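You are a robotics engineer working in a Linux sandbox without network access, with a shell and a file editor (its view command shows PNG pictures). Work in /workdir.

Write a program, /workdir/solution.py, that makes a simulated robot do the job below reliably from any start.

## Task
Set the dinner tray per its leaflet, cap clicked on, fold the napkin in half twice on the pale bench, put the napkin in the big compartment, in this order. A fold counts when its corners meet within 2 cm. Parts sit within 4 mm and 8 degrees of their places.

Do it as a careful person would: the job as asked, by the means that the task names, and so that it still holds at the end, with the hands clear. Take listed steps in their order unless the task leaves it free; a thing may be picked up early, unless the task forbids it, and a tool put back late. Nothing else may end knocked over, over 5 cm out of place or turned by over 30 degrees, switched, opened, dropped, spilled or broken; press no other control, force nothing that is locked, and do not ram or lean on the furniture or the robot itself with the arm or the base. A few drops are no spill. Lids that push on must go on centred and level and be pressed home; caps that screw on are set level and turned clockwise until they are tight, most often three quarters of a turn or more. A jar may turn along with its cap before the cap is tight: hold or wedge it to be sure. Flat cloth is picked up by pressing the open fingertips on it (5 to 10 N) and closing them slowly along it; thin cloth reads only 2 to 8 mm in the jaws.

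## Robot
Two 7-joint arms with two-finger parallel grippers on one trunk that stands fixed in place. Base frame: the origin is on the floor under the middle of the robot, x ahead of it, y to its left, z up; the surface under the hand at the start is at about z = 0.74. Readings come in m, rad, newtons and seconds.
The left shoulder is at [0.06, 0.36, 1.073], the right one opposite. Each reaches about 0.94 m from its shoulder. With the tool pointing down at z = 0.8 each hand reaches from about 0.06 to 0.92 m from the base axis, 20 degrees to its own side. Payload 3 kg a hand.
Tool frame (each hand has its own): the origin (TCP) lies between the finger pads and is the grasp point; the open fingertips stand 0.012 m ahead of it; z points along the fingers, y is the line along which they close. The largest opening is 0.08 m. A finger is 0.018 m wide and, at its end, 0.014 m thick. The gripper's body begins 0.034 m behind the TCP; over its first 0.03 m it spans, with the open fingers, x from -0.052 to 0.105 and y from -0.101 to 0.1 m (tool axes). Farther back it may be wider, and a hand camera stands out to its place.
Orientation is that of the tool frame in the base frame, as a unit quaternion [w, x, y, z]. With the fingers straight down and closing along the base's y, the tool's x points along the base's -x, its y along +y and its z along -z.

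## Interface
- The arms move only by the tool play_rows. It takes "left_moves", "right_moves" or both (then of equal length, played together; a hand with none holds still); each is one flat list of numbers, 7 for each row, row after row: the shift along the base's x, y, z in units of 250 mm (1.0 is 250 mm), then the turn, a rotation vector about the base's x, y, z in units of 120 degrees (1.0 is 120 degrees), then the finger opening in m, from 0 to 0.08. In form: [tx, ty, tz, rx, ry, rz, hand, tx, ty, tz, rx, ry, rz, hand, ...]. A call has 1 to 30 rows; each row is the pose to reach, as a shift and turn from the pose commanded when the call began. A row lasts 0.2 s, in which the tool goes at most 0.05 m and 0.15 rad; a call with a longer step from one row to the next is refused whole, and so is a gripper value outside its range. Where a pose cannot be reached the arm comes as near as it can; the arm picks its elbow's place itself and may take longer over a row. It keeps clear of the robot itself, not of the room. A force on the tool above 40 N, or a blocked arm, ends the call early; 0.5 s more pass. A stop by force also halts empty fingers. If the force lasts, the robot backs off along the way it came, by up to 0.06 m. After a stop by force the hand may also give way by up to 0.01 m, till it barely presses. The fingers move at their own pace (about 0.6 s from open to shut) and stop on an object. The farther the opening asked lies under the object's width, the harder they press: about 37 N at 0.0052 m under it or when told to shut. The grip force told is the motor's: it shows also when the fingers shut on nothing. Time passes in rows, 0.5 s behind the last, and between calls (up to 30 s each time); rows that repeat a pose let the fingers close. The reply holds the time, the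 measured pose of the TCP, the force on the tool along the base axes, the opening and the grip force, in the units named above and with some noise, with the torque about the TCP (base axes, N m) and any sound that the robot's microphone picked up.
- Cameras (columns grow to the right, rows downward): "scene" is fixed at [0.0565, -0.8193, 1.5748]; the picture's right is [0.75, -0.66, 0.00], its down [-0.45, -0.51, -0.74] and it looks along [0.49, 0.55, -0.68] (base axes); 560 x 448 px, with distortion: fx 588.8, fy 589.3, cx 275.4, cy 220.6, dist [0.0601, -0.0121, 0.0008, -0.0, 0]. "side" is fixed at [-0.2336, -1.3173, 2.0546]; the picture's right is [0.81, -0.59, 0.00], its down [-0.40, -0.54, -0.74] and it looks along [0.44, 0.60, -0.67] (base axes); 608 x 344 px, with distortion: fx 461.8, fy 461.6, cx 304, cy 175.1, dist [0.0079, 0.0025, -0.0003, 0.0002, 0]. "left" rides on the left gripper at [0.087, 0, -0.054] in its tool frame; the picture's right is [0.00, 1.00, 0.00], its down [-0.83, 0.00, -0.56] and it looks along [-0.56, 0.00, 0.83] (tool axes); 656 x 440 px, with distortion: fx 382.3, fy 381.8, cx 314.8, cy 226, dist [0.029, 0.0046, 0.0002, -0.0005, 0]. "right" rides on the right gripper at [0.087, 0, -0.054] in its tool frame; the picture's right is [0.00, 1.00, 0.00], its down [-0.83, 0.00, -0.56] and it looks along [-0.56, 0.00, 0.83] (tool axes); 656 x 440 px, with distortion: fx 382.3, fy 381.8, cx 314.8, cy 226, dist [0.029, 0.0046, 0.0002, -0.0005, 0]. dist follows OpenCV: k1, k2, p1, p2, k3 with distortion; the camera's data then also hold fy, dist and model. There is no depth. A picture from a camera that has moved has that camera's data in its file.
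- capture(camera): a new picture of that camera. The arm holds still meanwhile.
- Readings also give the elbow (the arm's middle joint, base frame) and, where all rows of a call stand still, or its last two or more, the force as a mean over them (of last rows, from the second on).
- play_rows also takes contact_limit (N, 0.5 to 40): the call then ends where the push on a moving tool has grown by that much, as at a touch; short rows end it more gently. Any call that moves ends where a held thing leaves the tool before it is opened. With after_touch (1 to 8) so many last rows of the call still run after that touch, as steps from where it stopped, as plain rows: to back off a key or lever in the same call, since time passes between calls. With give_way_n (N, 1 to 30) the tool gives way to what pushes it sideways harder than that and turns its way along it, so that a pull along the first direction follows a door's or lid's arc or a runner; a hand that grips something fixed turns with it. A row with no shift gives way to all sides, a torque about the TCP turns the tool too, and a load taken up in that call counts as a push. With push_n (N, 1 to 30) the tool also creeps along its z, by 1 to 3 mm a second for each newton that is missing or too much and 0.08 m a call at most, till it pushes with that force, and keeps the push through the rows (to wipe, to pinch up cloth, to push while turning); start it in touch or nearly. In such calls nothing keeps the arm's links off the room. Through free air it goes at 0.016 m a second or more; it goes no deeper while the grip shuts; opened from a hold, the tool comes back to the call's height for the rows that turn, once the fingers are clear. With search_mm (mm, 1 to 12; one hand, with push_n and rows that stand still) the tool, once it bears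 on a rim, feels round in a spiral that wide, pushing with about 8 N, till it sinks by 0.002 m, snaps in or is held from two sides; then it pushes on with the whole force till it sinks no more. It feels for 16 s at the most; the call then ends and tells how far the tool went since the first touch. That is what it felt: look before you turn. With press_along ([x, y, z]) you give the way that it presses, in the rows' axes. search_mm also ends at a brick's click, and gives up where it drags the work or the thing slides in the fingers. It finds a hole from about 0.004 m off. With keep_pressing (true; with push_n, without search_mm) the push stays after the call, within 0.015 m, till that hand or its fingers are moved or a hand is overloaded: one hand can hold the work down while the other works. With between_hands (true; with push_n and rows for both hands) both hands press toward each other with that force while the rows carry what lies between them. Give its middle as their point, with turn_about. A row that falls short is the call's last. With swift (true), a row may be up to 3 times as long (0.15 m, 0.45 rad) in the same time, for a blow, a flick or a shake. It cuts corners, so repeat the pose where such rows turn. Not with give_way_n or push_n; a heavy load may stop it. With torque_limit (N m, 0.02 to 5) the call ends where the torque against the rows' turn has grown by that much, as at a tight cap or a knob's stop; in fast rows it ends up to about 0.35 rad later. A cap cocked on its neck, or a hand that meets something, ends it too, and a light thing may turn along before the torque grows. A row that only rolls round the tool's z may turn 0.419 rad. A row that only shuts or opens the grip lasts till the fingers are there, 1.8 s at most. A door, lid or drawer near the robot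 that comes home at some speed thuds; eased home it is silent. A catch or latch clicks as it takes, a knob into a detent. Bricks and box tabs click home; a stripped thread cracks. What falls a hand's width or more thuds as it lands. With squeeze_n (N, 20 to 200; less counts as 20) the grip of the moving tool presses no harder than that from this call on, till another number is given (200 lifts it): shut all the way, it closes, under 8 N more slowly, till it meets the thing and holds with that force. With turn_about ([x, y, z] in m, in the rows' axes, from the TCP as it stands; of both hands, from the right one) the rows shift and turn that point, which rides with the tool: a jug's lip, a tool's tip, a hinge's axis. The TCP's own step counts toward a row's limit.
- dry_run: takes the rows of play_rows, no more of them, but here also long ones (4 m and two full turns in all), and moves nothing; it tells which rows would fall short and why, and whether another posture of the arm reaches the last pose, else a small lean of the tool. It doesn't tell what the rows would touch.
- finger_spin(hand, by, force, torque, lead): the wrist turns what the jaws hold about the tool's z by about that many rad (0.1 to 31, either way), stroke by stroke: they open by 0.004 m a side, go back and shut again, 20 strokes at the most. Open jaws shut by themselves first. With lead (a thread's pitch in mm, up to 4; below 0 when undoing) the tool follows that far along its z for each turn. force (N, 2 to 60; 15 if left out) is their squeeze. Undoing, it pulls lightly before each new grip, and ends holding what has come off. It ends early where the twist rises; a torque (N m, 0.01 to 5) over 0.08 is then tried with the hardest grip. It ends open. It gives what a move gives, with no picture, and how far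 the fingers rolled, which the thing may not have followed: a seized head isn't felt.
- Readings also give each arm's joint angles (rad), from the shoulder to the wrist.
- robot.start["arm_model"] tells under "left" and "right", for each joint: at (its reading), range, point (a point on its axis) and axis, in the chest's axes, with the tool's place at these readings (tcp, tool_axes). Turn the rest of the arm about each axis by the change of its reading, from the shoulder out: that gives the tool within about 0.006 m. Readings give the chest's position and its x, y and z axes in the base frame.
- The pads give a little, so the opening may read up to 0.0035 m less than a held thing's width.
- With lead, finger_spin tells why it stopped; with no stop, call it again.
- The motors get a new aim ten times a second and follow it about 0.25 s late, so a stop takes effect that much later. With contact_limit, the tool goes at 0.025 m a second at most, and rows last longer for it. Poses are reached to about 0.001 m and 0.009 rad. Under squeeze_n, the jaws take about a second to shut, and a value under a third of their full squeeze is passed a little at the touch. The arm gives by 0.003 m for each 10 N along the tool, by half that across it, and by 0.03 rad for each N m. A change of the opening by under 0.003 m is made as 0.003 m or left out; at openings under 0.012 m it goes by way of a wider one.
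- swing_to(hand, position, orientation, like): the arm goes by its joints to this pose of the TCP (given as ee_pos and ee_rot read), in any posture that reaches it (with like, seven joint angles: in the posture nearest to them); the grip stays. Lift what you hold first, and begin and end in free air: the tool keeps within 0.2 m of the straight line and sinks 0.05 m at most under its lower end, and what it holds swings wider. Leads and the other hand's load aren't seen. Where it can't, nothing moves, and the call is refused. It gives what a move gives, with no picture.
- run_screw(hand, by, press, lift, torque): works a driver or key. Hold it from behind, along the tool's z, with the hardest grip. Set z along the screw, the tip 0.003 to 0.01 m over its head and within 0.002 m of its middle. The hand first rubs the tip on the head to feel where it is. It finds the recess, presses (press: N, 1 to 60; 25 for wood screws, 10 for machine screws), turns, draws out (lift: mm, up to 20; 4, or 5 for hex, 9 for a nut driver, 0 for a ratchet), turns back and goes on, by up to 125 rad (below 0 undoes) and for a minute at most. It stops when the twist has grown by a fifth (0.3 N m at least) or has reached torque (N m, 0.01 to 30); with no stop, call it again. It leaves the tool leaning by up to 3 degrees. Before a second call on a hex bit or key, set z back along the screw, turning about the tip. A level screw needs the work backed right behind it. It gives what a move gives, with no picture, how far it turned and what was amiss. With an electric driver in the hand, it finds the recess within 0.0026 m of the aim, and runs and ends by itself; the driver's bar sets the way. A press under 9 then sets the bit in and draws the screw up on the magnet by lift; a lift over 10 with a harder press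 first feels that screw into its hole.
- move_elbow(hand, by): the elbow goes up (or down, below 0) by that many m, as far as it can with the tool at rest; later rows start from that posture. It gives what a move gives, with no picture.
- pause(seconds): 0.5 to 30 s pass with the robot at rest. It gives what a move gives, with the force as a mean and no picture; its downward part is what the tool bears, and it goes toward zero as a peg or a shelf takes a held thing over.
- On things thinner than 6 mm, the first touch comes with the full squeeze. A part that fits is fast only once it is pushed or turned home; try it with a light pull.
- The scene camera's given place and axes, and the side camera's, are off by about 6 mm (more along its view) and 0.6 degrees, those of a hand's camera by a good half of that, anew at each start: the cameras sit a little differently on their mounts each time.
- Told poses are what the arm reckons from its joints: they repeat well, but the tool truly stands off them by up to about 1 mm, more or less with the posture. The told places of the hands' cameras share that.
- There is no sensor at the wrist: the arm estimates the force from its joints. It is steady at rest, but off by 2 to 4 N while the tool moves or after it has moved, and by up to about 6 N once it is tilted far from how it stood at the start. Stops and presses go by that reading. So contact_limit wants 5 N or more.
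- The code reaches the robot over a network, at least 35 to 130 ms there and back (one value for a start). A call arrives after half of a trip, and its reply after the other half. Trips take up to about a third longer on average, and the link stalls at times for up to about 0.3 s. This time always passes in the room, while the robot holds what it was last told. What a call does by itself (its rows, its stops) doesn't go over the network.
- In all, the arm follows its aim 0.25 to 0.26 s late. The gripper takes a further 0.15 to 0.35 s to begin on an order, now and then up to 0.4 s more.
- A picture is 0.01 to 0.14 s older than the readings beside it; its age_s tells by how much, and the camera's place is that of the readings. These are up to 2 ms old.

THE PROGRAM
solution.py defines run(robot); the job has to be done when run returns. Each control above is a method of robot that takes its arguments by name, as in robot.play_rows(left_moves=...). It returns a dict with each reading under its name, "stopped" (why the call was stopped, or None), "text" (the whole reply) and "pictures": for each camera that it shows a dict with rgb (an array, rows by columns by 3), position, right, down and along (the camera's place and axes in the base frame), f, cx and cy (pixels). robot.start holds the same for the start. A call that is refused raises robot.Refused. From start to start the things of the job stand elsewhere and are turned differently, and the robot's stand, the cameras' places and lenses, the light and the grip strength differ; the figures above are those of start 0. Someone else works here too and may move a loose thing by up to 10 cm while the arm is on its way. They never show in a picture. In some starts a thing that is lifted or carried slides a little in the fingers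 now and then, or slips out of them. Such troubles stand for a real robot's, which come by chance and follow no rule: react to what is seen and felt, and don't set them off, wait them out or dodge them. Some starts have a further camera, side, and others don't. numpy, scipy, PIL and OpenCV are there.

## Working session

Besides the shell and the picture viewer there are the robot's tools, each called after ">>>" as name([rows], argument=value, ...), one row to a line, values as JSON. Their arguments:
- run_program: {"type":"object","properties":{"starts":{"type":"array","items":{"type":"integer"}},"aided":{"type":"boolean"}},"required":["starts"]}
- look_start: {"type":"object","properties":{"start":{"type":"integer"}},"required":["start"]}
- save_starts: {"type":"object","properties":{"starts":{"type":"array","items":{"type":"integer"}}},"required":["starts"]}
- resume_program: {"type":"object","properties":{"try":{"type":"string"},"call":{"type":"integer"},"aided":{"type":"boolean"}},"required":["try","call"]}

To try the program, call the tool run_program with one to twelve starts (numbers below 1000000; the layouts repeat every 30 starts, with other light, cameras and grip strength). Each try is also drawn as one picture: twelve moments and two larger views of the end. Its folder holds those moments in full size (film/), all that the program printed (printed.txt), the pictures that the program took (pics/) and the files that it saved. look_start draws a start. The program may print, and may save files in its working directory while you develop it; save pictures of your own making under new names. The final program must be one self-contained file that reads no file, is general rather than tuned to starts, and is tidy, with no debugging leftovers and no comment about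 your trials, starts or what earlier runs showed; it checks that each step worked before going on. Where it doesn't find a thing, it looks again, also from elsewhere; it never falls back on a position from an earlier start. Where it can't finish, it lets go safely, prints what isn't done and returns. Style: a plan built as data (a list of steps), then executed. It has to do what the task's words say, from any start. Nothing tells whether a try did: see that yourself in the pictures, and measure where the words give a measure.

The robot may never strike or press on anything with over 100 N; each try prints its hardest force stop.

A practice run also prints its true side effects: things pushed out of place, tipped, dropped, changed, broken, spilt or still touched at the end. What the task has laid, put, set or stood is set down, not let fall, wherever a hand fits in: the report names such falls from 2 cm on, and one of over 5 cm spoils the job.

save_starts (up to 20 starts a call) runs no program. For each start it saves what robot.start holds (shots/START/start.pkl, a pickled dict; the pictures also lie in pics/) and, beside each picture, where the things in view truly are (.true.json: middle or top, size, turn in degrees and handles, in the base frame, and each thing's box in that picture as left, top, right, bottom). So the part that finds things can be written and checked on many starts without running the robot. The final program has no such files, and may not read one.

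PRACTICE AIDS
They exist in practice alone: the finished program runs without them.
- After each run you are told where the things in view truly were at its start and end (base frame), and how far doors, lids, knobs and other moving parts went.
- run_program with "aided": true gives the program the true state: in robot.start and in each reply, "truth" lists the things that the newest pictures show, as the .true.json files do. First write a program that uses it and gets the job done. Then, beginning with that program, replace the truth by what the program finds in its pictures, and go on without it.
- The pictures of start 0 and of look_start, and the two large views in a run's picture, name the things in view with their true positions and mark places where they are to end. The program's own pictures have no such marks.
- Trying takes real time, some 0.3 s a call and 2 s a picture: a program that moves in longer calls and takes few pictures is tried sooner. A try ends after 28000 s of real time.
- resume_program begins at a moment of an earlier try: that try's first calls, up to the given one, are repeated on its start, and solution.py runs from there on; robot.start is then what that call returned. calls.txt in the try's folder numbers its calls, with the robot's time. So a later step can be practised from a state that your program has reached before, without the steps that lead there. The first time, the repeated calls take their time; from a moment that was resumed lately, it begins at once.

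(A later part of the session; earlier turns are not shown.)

>>> run_program(starts=[0,1,2,3,7,8,10,12,20], aided=true)

```text
start 0: the program ran to its end; ended at 215 s after 107 calls; force stops 0; side effects: none; picture: runs/058_start0/film.png
truly, at the start (base frame, m): tea cup middle [0.459, 0.168, 0.78], turned -90.0 degrees; dipping dish middle [0.459, 0.086, 0.757], turned -90.0 degrees; vinegar flask middle [0.459, 0.01, 0.779], turned -90.0 degrees; tea cup lid middle [0.537, 0.128, 0.758], turned -90.0 degrees; walnut chopstick middle [0.37, 0.088, 0.759], turned -90.0 degrees; walnut chopstick middle [0.404, 0.088, 0.759], turned -90.0 degrees; flask cap middle [0.537, 0.038, 0.754], turned -90.0 degrees; napkin middle [0.672, 0.264, 0.757], its own corners [[0.613, 0.327, 0.741], [0.594, 0.187, 0.741], [0.751, 0.198, 0.741], [0.734, 0.344, 0.741]], 25% lying open; pale bench top [0.696, -0.25, 0.74], turned -90.0 degrees; big compartment top [0.576, -0.525, 0.745], turned -90.0 degrees; bamboo peg middle [0.597, 0.525, 0.791], turned -90.0 degrees; bamboo peg middle [0.553, 0.525, 0.791], turned -90.0 degrees; bamboo peg middle [0.509, 0.525, 0.791], turned -90.0 degrees; chopstick cup middle [0.686, 0.548, 0.79], turned -90.0 degrees; bamboo peg middle [0.597, 0.57, 0.791], turned -90.0 degrees; bamboo peg middle [0.465, 0.525, 0.791], turned -90.0 degrees
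truly, at the end (base frame, m): tea cup middle [0.428, -0.45, 0.781], turned -89.0 degrees; dipping dish middle [0.429, -0.526, 0.758], turned -50.0 degrees; vinegar flask middle [0.428, -0.6, 0.78], turned -45.0 degrees; tea cup lid middle [0.427, -0.449, 0.825], turned -120.0 degrees; walnut chopstick middle [0.37, 0.088, 0.759], turned -90.0 degrees; walnut chopstick middle [0.404, 0.088, 0.759], turned -90.0 degrees; flask cap middle [0.537, 0.038, 0.754], turned -90.0 degrees; napkin middle [0.606, -0.44, 0.756], its own corners [[0.641, -0.269, 0.741], [0.624, -0.289, 0.743], [0.668, -0.487, 0.746], [0.667, -0.503, 0.746]], 36% lying open; pale bench top [0.696, -0.25, 0.74], turned -90.0 degrees; big compartment top [0.576, -0.525, 0.745], turned -90.0 degrees; dinner tray middle [0.521, -0.525, 0.748], turned -90.0 degrees; grey prep tray middle [0.462, 0.088, 0.748], turned -90.0 degrees; dinner tray leaflet middle [0.873, -0.265, 0.873], turned -94.0 degrees

start 1: the program ran to its end; ended at 246 s after 111 calls; force stops 0; side effects: none; picture: runs/058_start1/film.png
truly, at the start (base frame, m): tea cup middle [0.444, 0.179, 0.78], turned -92.0 degrees; dipping dish middle [0.441, 0.097, 0.757], turned -92.0 degrees; vinegar flask middle [0.439, 0.021, 0.779], turned -92.0 degrees; tea cup lid middle [0.52, 0.137, 0.758], turned -92.0 degrees; walnut chopstick middle [0.352, 0.102, 0.759], turned -92.0 degrees; walnut chopstick middle [0.386, 0.101, 0.759], turned -92.0 degrees; flask cap middle [0.518, 0.047, 0.754], turned -92.0 degrees; napkin middle [0.672, 0.264, 0.757], its own corners [[0.613, 0.327, 0.741], [0.594, 0.187, 0.741], [0.751, 0.198, 0.741], [0.734, 0.344, 0.741]], 25% lying open; pale bench top [0.696,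 -0.25, 0.74], turned -90.0 degrees; big compartment top [0.576, -0.525, 0.745], turned -90.0 degrees; grey prep tray middle [0.444, 0.099, 0.748], turned -92.0 degrees; bamboo peg middle [0.553, 0.525, 0.791], turned -90.0 degrees; bamboo peg middle [0.597, 0.525, 0.791], turned -90.0 degrees; bamboo peg middle [0.509, 0.525, 0.791], turned -90.0 degrees; bamboo peg middle [0.465, 0.525, 0.791], turned -90.0 degrees; dinner tray leaflet middle [0.876, -0.372, 0.873], turned -92.0 degrees
truly, at the end (base frame, m): tea cup middle [0.453, 0.177, 0.78], turned -97.0 degrees; dipping dish middle [0.428, -0.525, 0.758], turned -52.0 degrees; vinegar flask middle [0.428, -0.6, 0.78], turned -47.0 degrees; tea cup lid middle [0.414, -0.454, 0.759], turned -55.0 degrees; walnut chopstick middle [0.352, 0.102, 0.759], turned -92.0 degrees; walnut chopstick middle [0.386, 0.101, 0.759], turned -92.0 degrees; flask cap middle [0.518, 0.047, 0.754], turned -92.0 degrees; napkin middle [0.582, -0.465, 0.757], its own corners [[0.488, -0.321, 0.741], [0.521, -0.33, 0.753], [0.683, -0.478, 0.756], [0.684, -0.488, 0.763]], 31% lying open; pale bench top [0.696, -0.25, 0.74], turned -90.0 degrees; big compartment top [0.576, -0.525, 0.745], turned -90.0 degrees; dinner tray middle [0.521, -0.525, 0.748], turned -90.0 degrees; grey prep tray middle [0.444, 0.099, 0.748], turned -92.0 degrees; dinner tray leaflet middle [0.876, -0.372, 0.873], turned -92.0 degrees; bamboo peg middle [0.465, 0.525, 0.791], turned -90.0 degrees; bamboo peg middle [0.509, 0.525, 0.791], turned -90.0 degrees; bamboo peg middle [0.553, 0.525, 0.791], turned -90.0 degrees

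start 2: the program ran to its end; ended at 125 s after 61 calls; force stops 0; side effects: none; picture: runs/058_start2/film.png
truly, at the start (base frame, m): tea cup middle [0.449, 0.182, 0.78], turned -95.0 degrees; dipping dish middle [0.442, 0.1, 0.757], turned -95.0 degrees; vinegar flask middle [0.435, 0.024, 0.779], turned -95.0 degrees; tea cup lid middle [0.523, 0.135, 0.758], turned -95.0 degrees; walnut chopstick middle [0.353, 0.109, 0.759], turned -95.0 degrees; walnut chopstick middle [0.387, 0.107, 0.759], turned -95.0 degrees; flask cap middle [0.515, 0.045, 0.754], turned -95.0 degrees; napkin middle [0.672, 0.264, 0.757], its own corners [[0.613, 0.327, 0.741], [0.594, 0.187, 0.741], [0.751, 0.198, 0.741], [0.734, 0.344, 0.741]], 25% lying open; pale bench top [0.696, -0.25, 0.74], turned -90.0 degrees; big compartment top [0.576, -0.525, 0.745], turned -90.0 degrees; dinner tray leaflet middle [0.768, -0.142, 0.873], turned -82.0 degrees; grey prep tray middle [0.445, 0.102, 0.748], turned -95.0 degrees; bamboo peg middle [0.509, 0.525, 0.791], turned -90.0 degrees; bamboo peg middle [0.553, 0.525, 0.791], turned -90.0 degrees; bamboo peg middle [0.465, 0.525, 0.791], turned -90.0 degrees; bamboo peg middle [0.597, 0.525, 0.791], turned -90.0 degrees
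truly, at the end (base frame, m): tea cup middle [0.428, -0.45, 0.781], turned -95.0 degrees; dipping dish middle [0.428, -0.525, 0.758], turned -55.0 degrees; vinegar flask middle [0.428, -0.599, 0.78], turned -51.0 degrees; tea cup lid middle [0.428, -0.45, 0.825], turned -125.0 degrees; walnut chopstick middle [0.353, 0.109, 0.759], turned -95.0 degrees; walnut chopstick middle [0.387, 0.107, 0.759], turned -95.0 degrees; flask cap middle [0.515, 0.045, 0.754], turned -95.0 degrees; napkin middle [0.463, -0.207, 0.747], its own corners [[0.314, -0.058, 0.741], [0.338, -0.372, 0.748], [0.56, -0.334, 0.741], [0.577, -0.039, 0.741]], 78% lying open; pale bench top [0.696, -0.25, 0.74], turned -90.0 degrees; big compartment top [0.576, -0.525, 0.745], turned -90.0 degrees; dinner tray leaflet middle [0.796, -0.224, 0.873], turned -81.0 degrees; grey prep tray middle [0.445, 0.102, 0.748], turned -95.0 degrees; dinner tray middle [0.521, -0.525, 0.748], turned -90.0 degrees

start 3: the program ran to its end; ended at 220 s after 107 calls; force stops 0; side effects: none; picture: runs/058_start3/film.png
truly, at the start (base frame, m): tea cup middle [0.434, 0.193, 0.78], turned -90.0 degrees; dipping dish middle [0.434, 0.111, 0.757], turned -90.0 degrees; vinegar flask middle [0.433, 0.035, 0.779], turned -90.0 degrees; tea cup lid middle [0.512, 0.152, 0.758], turned -90.0 degrees; walnut chopstick middle [0.345, 0.113, 0.759], turned -90.0 degrees; walnut chopstick middle [0.379, 0.113, 0.759], turned -90.0 degrees; flask cap middle [0.511, 0.062, 0.754], turned -90.0 degrees; napkin middle [0.672, 0.265, 0.757], its own corners [[0.613, 0.327, 0.741], [0.594, 0.187, 0.741], [0.751, 0.199, 0.741], [0.734, 0.344, 0.741]], 25% lying open; pale bench top [0.696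, -0.25, 0.74], turned -90.0 degrees; big compartment top [0.576, -0.525, 0.745], turned -90.0 degrees; dinner tray leaflet middle [0.826, -0.26, 0.873], turned -95.0 degrees; grey prep tray middle [0.437, 0.113, 0.748], turned -90.0 degrees; bamboo peg middle [0.509, 0.525, 0.791], turned -90.0 degrees; bamboo peg middle [0.553, 0.525, 0.791], turned -90.0 degrees; bamboo peg middle [0.465, 0.525, 0.791], turned -90.0 degrees; bamboo peg middle [0.597, 0.525, 0.791], turned -90.0 degrees
truly, at the end (base frame, m): tea cup middle [0.429, -0.45, 0.781], turned -90.0 degrees; dipping dish middle [0.428, -0.525, 0.758], turned -51.0 degrees; vinegar flask middle [0.429, -0.601, 0.78], turned -45.0 degrees; tea cup lid middle [0.429, -0.45, 0.825], turned -120.0 degrees; walnut chopstick middle [0.345, 0.113, 0.759], turned -90.0 degrees; walnut chopstick middle [0.379, 0.113, 0.759], turned -90.0 degrees; flask cap middle [0.511, 0.062, 0.754], turned -90.0 degrees; napkin middle [0.586, -0.527, 0.751], its own corners [[0.662, -0.452, 0.746], [0.668, -0.474, 0.748], [0.68, -0.471, 0.746], [0.672, -0.475, 0.754]], 26% lying open; pale bench top [0.696, -0.25, 0.74], turned -90.0 degrees; big compartment top [0.576, -0.525, 0.745], turned -90.0 degrees; dinner tray middle [0.521, -0.525, 0.748], turned -90.0 degrees; grey prep tray middle [0.437, 0.113, 0.748], turned -90.0 degrees; dinner tray leaflet middle [0.826, -0.26, 0.873], turned -95.0 degrees; bamboo peg middle [0.465, 0.525, 0.791], turned -90.0 degrees; bamboo peg middle [0.509, 0.525, 0.791], turned -90.0 degrees; bamboo peg middle [0.553, 0.525, 0.791], turned -90.0 degrees

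start 7: the program ran to its end; ended at 218 s after 107 calls; force stops 0; side effects: none; picture: runs/058_start7/film.png
truly, at the start (base frame, m): tea cup middle [0.453, 0.169, 0.78], turned -91.0 degrees; dipping dish middle [0.451, 0.087, 0.757], turned -91.0 degrees; vinegar flask middle [0.449, 0.011, 0.779], turned -91.0 degrees; tea cup lid middle [0.53, 0.127, 0.758], turned -91.0 degrees; walnut chopstick middle [0.362, 0.091, 0.759], turned -91.0 degrees; walnut chopstick middle [0.396, 0.09, 0.759], turned -91.0 degrees; flask cap middle [0.528, 0.037, 0.754], turned -91.0 degrees; napkin middle [0.672, 0.265, 0.757], its own corners [[0.613, 0.327, 0.741], [0.594, 0.187, 0.741], [0.751, 0.199, 0.741], [0.734, 0.344, 0.741]], 25% lying open; pale bench top [0.696, -0.25, 0.74], turned -90.0 degrees; big compartment top [0.576, -0.525, 0.745], turned -90.0 degrees; dinner tray leaflet middle [0.846, -0.253, 0.873], turned -84.0 degrees; grey prep tray middle [0.454, 0.089, 0.748], turned -91.0 degrees; dinner tray middle [0.521, -0.525, 0.748], turned -90.0 degrees; chopstick cup middle [0.686, 0.548, 0.79], turned -90.0 degrees
truly, at the end (base frame, m): tea cup middle [0.427, -0.449, 0.781], turned -92.0 degrees; dipping dish middle [0.429, -0.524, 0.758], turned -51.0 degrees; vinegar flask middle [0.429, -0.6, 0.78], turned -46.0 degrees; tea cup lid middle [0.427, -0.449, 0.825], turned -121.0 degrees; walnut chopstick middle [0.362, 0.091, 0.759], turned -91.0 degrees; walnut chopstick middle [0.396, 0.09, 0.759], turned -91.0 degrees; flask cap middle [0.528, 0.037, 0.754], turned -91.0 degrees; napkin middle [0.607, -0.445, 0.76], its own corners [[0.648, -0.281, 0.746], [0.617, -0.292, 0.746], [0.677, -0.482, 0.747],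 [0.677, -0.515, 0.746]], 30% lying open; pale bench top [0.696, -0.25, 0.74], turned -90.0 degrees; big compartment top [0.576, -0.525, 0.745], turned -90.0 degrees; dinner tray middle [0.521, -0.525, 0.748], turned -90.0 degrees; grey prep tray middle [0.454, 0.089, 0.748], turned -91.0 degrees; dinner tray leaflet middle [0.846, -0.253, 0.873], turned -84.0 degrees

start 8: the program ran to its end; ended at 218 s after 107 calls; force stops 0; side effects: none; picture: runs/058_start8/film.png
truly, at the start (base frame, m): tea cup middle [0.448, 0.187, 0.78], turned -91.0 degrees; dipping dish middle [0.447, 0.105, 0.757], turned -91.0 degrees; vinegar flask middle [0.447, 0.029, 0.779], turned -91.0 degrees; tea cup lid middle [0.526, 0.146, 0.758], turned -91.0 degrees; walnut chopstick middle [0.358, 0.108, 0.759], turned -91.0 degrees; walnut chopstick middle [0.392, 0.108, 0.759], turned -91.0 degrees; flask cap middle [0.525, 0.056, 0.754], turned -91.0 degrees; napkin middle [0.672, 0.265, 0.757], its own corners [[0.613, 0.327, 0.741], [0.594, 0.187, 0.741], [0.751, 0.199, 0.741], [0.734, 0.344, 0.741]], 25% lying open; pale bench top [0.696, -0.25, 0.74], turned -90.0 degrees; big compartment top [0.576, -0.525, 0.745], turned -90.0 degrees; grey prep tray middle [0.45, 0.107, 0.748], turned -91.0 degrees; dinner tray leaflet middle [0.857, -0.216, 0.873], turned -100.0 degrees; bamboo peg middle [0.509, 0.525, 0.791], turned -90.0 degrees; bamboo peg middle [0.465, 0.525, 0.791], turned -90.0 degrees; bamboo peg middle [0.553, 0.525, 0.791], turned -90.0 degrees; bamboo peg middle [0.597, 0.525, 0.791], turned -90.0 degrees
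truly, at the end (base frame, m): tea cup middle [0.428, -0.45, 0.781], turned -90.0 degrees; dipping dish middle [0.429, -0.525, 0.758], turned -51.0 degrees; vinegar flask middle [0.428, -0.601, 0.78], turned -46.0 degrees; tea cup lid middle [0.428, -0.45, 0.825], turned -121.0 degrees; walnut chopstick middle [0.358, 0.108, 0.759], turned -91.0 degrees; walnut chopstick middle [0.392, 0.108, 0.759], turned -91.0 degrees; flask cap middle [0.525, 0.056, 0.754], turned -91.0 degrees; napkin middle [0.591, -0.525, 0.751], its own corners [[0.645, -0.439, 0.746], [0.652, -0.458, 0.746], [0.658, -0.454, 0.746], [0.676, -0.447, 0.747]], 25% lying open; pale bench top [0.696, -0.25, 0.74], turned -90.0 degrees; big compartment top [0.576, -0.525, 0.745], turned -90.0 degrees; dinner tray middle [0.521, -0.525, 0.748], turned -90.0 degrees; grey prep tray middle [0.45, 0.107, 0.748], turned -91.0 degrees; dinner tray leaflet middle [0.857, -0.216, 0.873], turned -100.0 degrees; bamboo peg middle [0.465, 0.525, 0.791], turned -90.0 degrees; bamboo peg middle [0.509, 0.525, 0.791], turned -90.0 degrees; bamboo peg middle [0.553, 0.525, 0.791], turned -90.0 degrees

start 10: the program ran to its end; ended at 89 s after 47 calls; force stops 0; side effects: none; picture: runs/058_start10/film.png
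truly, at the start (base frame, m): tea cup middle [0.456, 0.187, 0.78], turned -95.0 degrees; dipping dish middle [0.448, 0.105, 0.757], turned -95.0 degrees; vinegar flask middle [0.441, 0.03, 0.779], turned -95.0 degrees; tea cup lid middle [0.53, 0.14, 0.758], turned -95.0 degrees; walnut chopstick middle [0.36, 0.116, 0.759], turned -95.0 degrees; walnut chopstick middle [0.394, 0.112, 0.759], turned -95.0 degrees; flask cap middle [0.521, 0.05, 0.754], turned -95.0 degrees; napkin middle [0.672, 0.265, 0.757], its own corners [[0.613, 0.327, 0.741], [0.594, 0.187, 0.741], [0.751, 0.199, 0.741], [0.734, 0.344, 0.741]], 25% lying open; pale bench top [0.696, -0.25, 0.74], turned -90.0 degrees; big compartment top [0.576, -0.525, 0.745], turned -90.0 degrees; grey prep tray middle [0.451, 0.107, 0.748], turned -95.0 degrees; bamboo peg middle [0.597, 0.525, 0.791], turned -90.0 degrees; bamboo peg middle [0.553, 0.525, 0.791], turned -90.0 degrees; bamboo peg middle [0.509, 0.525, 0.791], turned -90.0 degrees; dinner tray middle [0.521, -0.525, 0.748], turned -90.0 degrees; bamboo peg middle [0.465, 0.525, 0.791], turned -90.0 degrees
truly, at the end (base frame, m): tea cup middle [0.429, -0.449, 0.781], turned -95.0 degrees; dipping dish middle [0.428, -0.525, 0.758], turned -55.0 degrees; vinegar flask middle [0.428, -0.601, 0.78], turned -51.0 degrees; tea cup lid middle [0.487, 0.159, 0.758], turned -96.0 degrees; walnut chopstick middle [0.369, 0.115, 0.759], turned -98.0 degrees; walnut chopstick middle [0.403, 0.11, 0.759], turned -98.0 degrees; flask cap middle [0.527, 0.041, 0.754], turned -98.0 degrees; napkin middle [0.672, 0.264, 0.757], its own corners [[0.612, 0.329, 0.741], [0.609, 0.183, 0.741], [0.751, 0.199, 0.741], [0.734, 0.344, 0.741]], 25% lying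 open; pale bench top [0.696, -0.25, 0.74], turned -90.0 degrees; big compartment top [0.576, -0.525, 0.745], turned -90.0 degrees; grey prep tray middle [0.46, 0.101, 0.748], turned -98.0 degrees; bamboo peg middle [0.553, 0.57, 0.791], turned -90.0 degrees; bamboo peg middle [0.553, 0.525, 0.791], turned -90.0 degrees; bamboo peg middle [0.509, 0.57, 0.791], turned -90.0 degrees; bamboo peg middle [0.509, 0.525, 0.791], turned -90.0 degrees; bamboo peg middle [0.597, 0.57, 0.791], turned -90.0 degrees

start 12: the program ran to its end; ended at 229 s after 108 calls; force stops 2, the hardest at 40 N; side effects: none; picture: runs/058_start12/film.png
truly, at the start (base frame, m): tea cup middle [0.441, 0.177, 0.78], turned -93.0 degrees; dipping dish middle [0.438, 0.095, 0.757], turned -93.0 degrees; vinegar flask middle [0.434, 0.019, 0.779], turned -93.0 degrees; tea cup lid middle [0.517, 0.133, 0.758], turned -93.0 degrees; walnut chopstick middle [0.349, 0.101, 0.759], turned -93.0 degrees; walnut chopstick middle [0.383, 0.1, 0.759], turned -93.0 degrees; flask cap middle [0.513, 0.044, 0.754], turned -93.0 degrees; napkin middle [0.672, 0.265, 0.757], its own corners [[0.613, 0.327, 0.741], [0.594, 0.187, 0.741], [0.751, 0.199, 0.741], [0.734, 0.344, 0.741]], 25% lying open; pale bench top [0.696, -0.25, 0.74], turned -90.0 degrees; big compartment top [0.576, -0.525, 0.745], turned -90.0 degrees; grey prep tray middle [0.441, 0.097, 0.748], turned -93.0 degrees; dinner tray leaflet middle [0.748, -0.129, 0.873], turned -89.0 degrees; bamboo peg middle [0.597, 0.525, 0.791], turned -90.0 degrees; bamboo peg middle [0.553, 0.525, 0.791], turned -90.0 degrees; bamboo peg middle [0.509, 0.525, 0.791], turned -90.0 degrees; bamboo peg middle [0.465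, 0.525, 0.791], turned -90.0 degrees
truly, at the end (base frame, m): tea cup middle [0.429, -0.45, 0.781], turned -93.0 degrees; dipping dish middle [0.428, -0.526, 0.758], turned -53.0 degrees; vinegar flask middle [0.427, -0.602, 0.78], turned -51.0 degrees; tea cup lid middle [0.429, -0.451, 0.825], turned -123.0 degrees; walnut chopstick middle [0.349, 0.101, 0.759], turned -93.0 degrees; walnut chopstick middle [0.383, 0.1, 0.759], turned -93.0 degrees; flask cap middle [0.513, 0.044, 0.754], turned -93.0 degrees; napkin middle [0.607, -0.565, 0.751], its own corners [[0.674, -0.471, 0.746], [0.683, -0.52, 0.746], [0.681, -0.494, 0.751], [0.683, -0.497, 0.748]], 28% lying open; pale bench top [0.696, -0.25, 0.74], turned -90.0 degrees; big compartment top [0.576, -0.526, 0.745], turned -90.0 degrees; dinner tray middle [0.521, -0.526, 0.748], turned -90.0 degrees; grey prep tray middle [0.441, 0.097, 0.748], turned -93.0 degrees; dinner tray leaflet middle [0.793, -0.201, 0.873], turned -96.0 degrees; bamboo peg middle [0.465, 0.525, 0.791], turned -90.0 degrees; bamboo peg middle [0.509, 0.525, 0.791], turned -90.0 degrees; bamboo peg middle [0.553, 0.525, 0.791], turned -90.0 degrees

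start 20: the program ran to its end; ended at 87 s after 47 calls; force stops 0; side effects: none; picture: runs/058_start20/film.png
truly, at the start (base frame, m): tea cup middle [0.495, 0.222, 0.78], turned -86.0 degrees; dipping dish middle [0.5, 0.14, 0.757], turned -86.0 degrees; vinegar flask middle [0.505, 0.064, 0.779], turned -86.0 degrees; tea cup lid middle [0.576, 0.187, 0.758], turned -86.0 degrees; walnut chopstick middle [0.411, 0.137, 0.759], turned -86.0 degrees; walnut chopstick middle [0.445, 0.139, 0.759], turned -86.0 degrees; flask cap middle [0.581, 0.097, 0.754], turned -86.0 degrees; napkin middle [0.722, 0.315, 0.757], its own corners [[0.663, 0.377, 0.741], [0.644, 0.237, 0.741], [0.801, 0.249, 0.741], [0.784, 0.394, 0.741]], 25% lying open; pale bench top [0.746, -0.2, 0.74], turned -90.0 degrees; big compartment top [0.626, -0.475, 0.745], turned -90.0 degrees; grey prep tray middle [0.503, 0.142, 0.748], turned -86.0 degrees; bamboo peg middle [0.515, 0.575, 0.791], turned -90.0 degrees; bamboo peg middle [0.559, 0.575, 0.791], turned -90.0 degrees; bamboo peg middle [0.603, 0.575, 0.791], turned -90.0 degrees; bamboo peg middle [0.647, 0.575, 0.791], turned -90.0 degrees; bamboo peg middle [0.515, 0.62, 0.791], turned -90.0 degrees
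truly, at the end (base frame, m): tea cup middle [0.478, -0.399, 0.781], turned -86.0 degrees; dipping dish middle [0.478, -0.474, 0.758], turned -46.0 degrees; vinegar flask middle [0.535, 0.11, 0.779], turned -90.0 degrees; tea cup lid middle [0.478, -0.399, 0.825], turned -120.0 degrees; walnut chopstick middle [0.411, 0.137, 0.759], turned -86.0 degrees; walnut chopstick middle [0.445, 0.139, 0.759], turned -86.0 degrees; flask cap middle [0.581, 0.097, 0.754], turned -86.0 degrees; napkin middle [0.722, 0.315, 0.757], its own corners [[0.663, 0.377, 0.741], [0.644, 0.237, 0.741], [0.801, 0.249, 0.741], [0.784, 0.394, 0.741]], 25% lying open; pale bench top [0.746, -0.2, 0.74], turned -90.0 degrees; big compartment top [0.626, -0.475, 0.745], turned -90.0 degrees; grey prep tray middle [0.503, 0.142, 0.748], turned -86.0 degrees; bamboo peg middle [0.559, 0.575, 0.791], turned -90.0 degrees; bamboo peg middle [0.515, 0.575, 0.791], turned -90.0 degrees; bamboo peg middle [0.603, 0.575, 0.791], turned -90.0 degrees; bamboo peg middle [0.559, 0.62, 0.791], turned -90.0 degrees; bamboo peg middle [0.515, 0.62, 0.791], turned -90.0 degrees
```

```bash
cd /workdir; cat > tools/sum.sh <<'E'
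#!/bin/bash
for d in $(ls /workdir/runs | grep ^$1); do echo == $d; grep -E "^NAP (laid|fold1|low2 |fold2|end)|^WHY|^T (xl|held|rel)|Trace|Error" /workdir/runs/$d/log.txt /workdir/runs/$d/printed.txt -h | sed 's/NAP \([a-z0-9]*\) (\[\[.*\]\], /\1 (/; s/np.float64//g' | cut -c1-150; done
E
chmod +x tools/sum.sh; tools/sum.sh 058
```

```text
== 058_start0
T xl 0.71
T held [(0.0018, 37.1), (0.0018, 36.7)]
laid (0.755, 0.96) d03 306 d12 303 d01 316 d02 446 d13 434 d23 320
T held [(0.0018, 36.7), (0.0018, 37.3)]
fold1 (0.757, 0.52) d03 317 d12 314 d01 13 d02 322 d13 309 d23 12
T rel [[1, 11, -1], [2, 19, 2]] 0.0036
T held [(0.0036, 37.2), (0.0042, 4.6)]
T rel [[1, 11, -3], [2, 20, -1]] 0.0036
low2 (0.79, 0.26) d03 33 d12 34 d01 31 d02 36 d13 38 d23 9
fold2 (0.763, 0.27) d03 12 d12 18 d01 34 d02 17 d13 24 d23 8
end (0.784, 0.36) d03 235 d12 203 d01 26 d02 220 d13 218 d23 16
== 058_start1
T xl 0.7722298908851322
T held [(0.0025, 5.6), (0.0018, 38.6)]
laid (0.761, 0.92) d03 296 d12 293 d01 310 d02 438 d13 424 d23 320
T held [(0.0022, 12.6), (0.0018, 38.6)]
fold1 (0.757, 0.51) d03 317 d12 301 d01 33 d02 323 d13 295 d23 9
T rel [[1, 13, -1], [7, 14, 15]] 0.0061
T held [(0.0032, 39.0), (0.0029, 38.8)]
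T rel [[1, 12, -5], [1, 10, 15]] 0.0032
low2 (0.787, 0.23) d03 46 d12 29 d01 27 d02 31 d13 39 d23 21
fold2 (0.762, 0.25) d03 22 d12 17 d01 23 d02 11 d13 12 d23 18
end (0.786, 0.31) d03 258 d12 219 d01 36 d02 251 d13 227 d23 12
== 058_start10
T xl 0.71
WHY abort pinch
== 058_start12
T xl 0.6478496920655786
T held [(0.0019, 21.0), (0.0021, 20.8)]
laid (0.761, 0.9) d03 286 d12 274 d01 294 d02 420 d13 411 d23 321
T held [(0.0019, 20.8), (0.0021, 21.2)]
fold1 (0.765, 0.45) d03 277 d12 234 d01 88 d02 288 d13 231 d23 41
T rel [[30, 24, 4], [12, 41, 24]] 0.0082
T held [(0.0063, 5.8), (0.0122, 20.5)]
T rel [[27, 29, -14], [21, 41, 8]] 0.0061
low2 (0.787, 0.26) d03 37 d12 29 d01 60 d02 32 d13 35 d23 25
fold2 (0.767, 0.27) d03 22 d12 25 d01 50 d02 25 d13 28 d23 9
end (0.781, 0.28) d03 28 d12 27 d01 50 d02 25 d13 23 d23 5
== 058_start2
T xl 0.6432127801648247
T held [(0.0021, 38.1), (0.0018, 37.8)]
laid (0.773, 0.78) d03 264 d12 225 d01 315 d02 370 d13 410 d23 295
WHY fell short
WHY abort fell short
== 058_start20
T xl 0.71
WHY abort pinch
== 058_start3
T xl 0.7115645056571382
T held [(0.0023, 4.8), (0.0018, 41.2)]
laid (0.764, 0.93) d03 298 d12 291 d01 309 d02 443 d13 419 d23 321
T held [(0.002, 41.1), (0.0018, 40.9)]
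fold1 (0.765, 0.5) d03 312 d12 294 d01 30 d02 324 d13 283 d23 15
T rel [[0, 11, -1], [-2, 19, 27]] 0.004
T held [(0.0024, 40.6), (0.0024, 40.8)]
T rel [[1, 10, -4], [0, 19, 22]] 0.0024
low2 (0.797, 0.24) d03 57 d12 30 d01 26 d02 36 d13 49 d23 28
fold2 (0.764, 0.26) d03 24 d12 12 d01 21 d02 17 d13 19 d23 23
end (0.779, 0.26) d03 26 d12 13 d01 23 d02 26 d13 7 d23 12
== 058_start7
T xl 0.7280776598107543
T held [(0.0024, 4.4), (0.0018, 40.1)]
laid (0.763, 0.9) d03 294 d12 288 d01 310 d02 431 d13 425 d23 319
T held [(0.0018, 39.7), (0.0018, 40.4)]
fold1 (0.757, 0.51) d03 318 d12 317 d01 11 d02 325 d13 310 d23 10
T rel [[3, 12, 0], [3, 17, 3]] 0.006
T held [(0.003, 39.8), (0.0042, 4.5)]
T rel [[1, 11, -4], [1, 17, -2]] 0.003
low2 (0.787, 0.24) d03 35 d12 32 d01 21 d02 34 d13 35 d23 6
fold2 (0.771, 0.26) d03 13 d12 16 d01 23 d02 13 d13 18 d23 15
end (0.795, 0.3) d03 236 d12 199 d01 33 d02 203 d13 231 d23 33
== 058_start8
T xl 0.7254999345242665
T held [(0.0018, 43.0), (0.0018, 42.8)]
laid (0.762, 0.94) d03 307 d12 291 d01 315 d02 445 d13 428 d23 321
T held [(0.0018, 43.4), (0.0023, 5.2)]
fold1 (0.757, 0.51) d03 319 d12 317 d01 12 d02 324 d13 312 d23 7
T rel [[1, 12, -1], [1, 16, 3]] 0.0032
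T held [(0.003, 42.6), (0.003, 43.0)]
T rel [[1, 12, -4], [2, 16, -1]] 0.003
low2 (0.788, 0.23) d03 34 d12 30 d01 12 d02 33 d13 32 d23 5
fold2 (0.761, 0.25) d03 6 d12 5 d01 10 d02 6 d13 10 d23 9
end (0.784, 0.25) d03 32 d12 7 d01 20 d02 20 d13 26 d23 19
```

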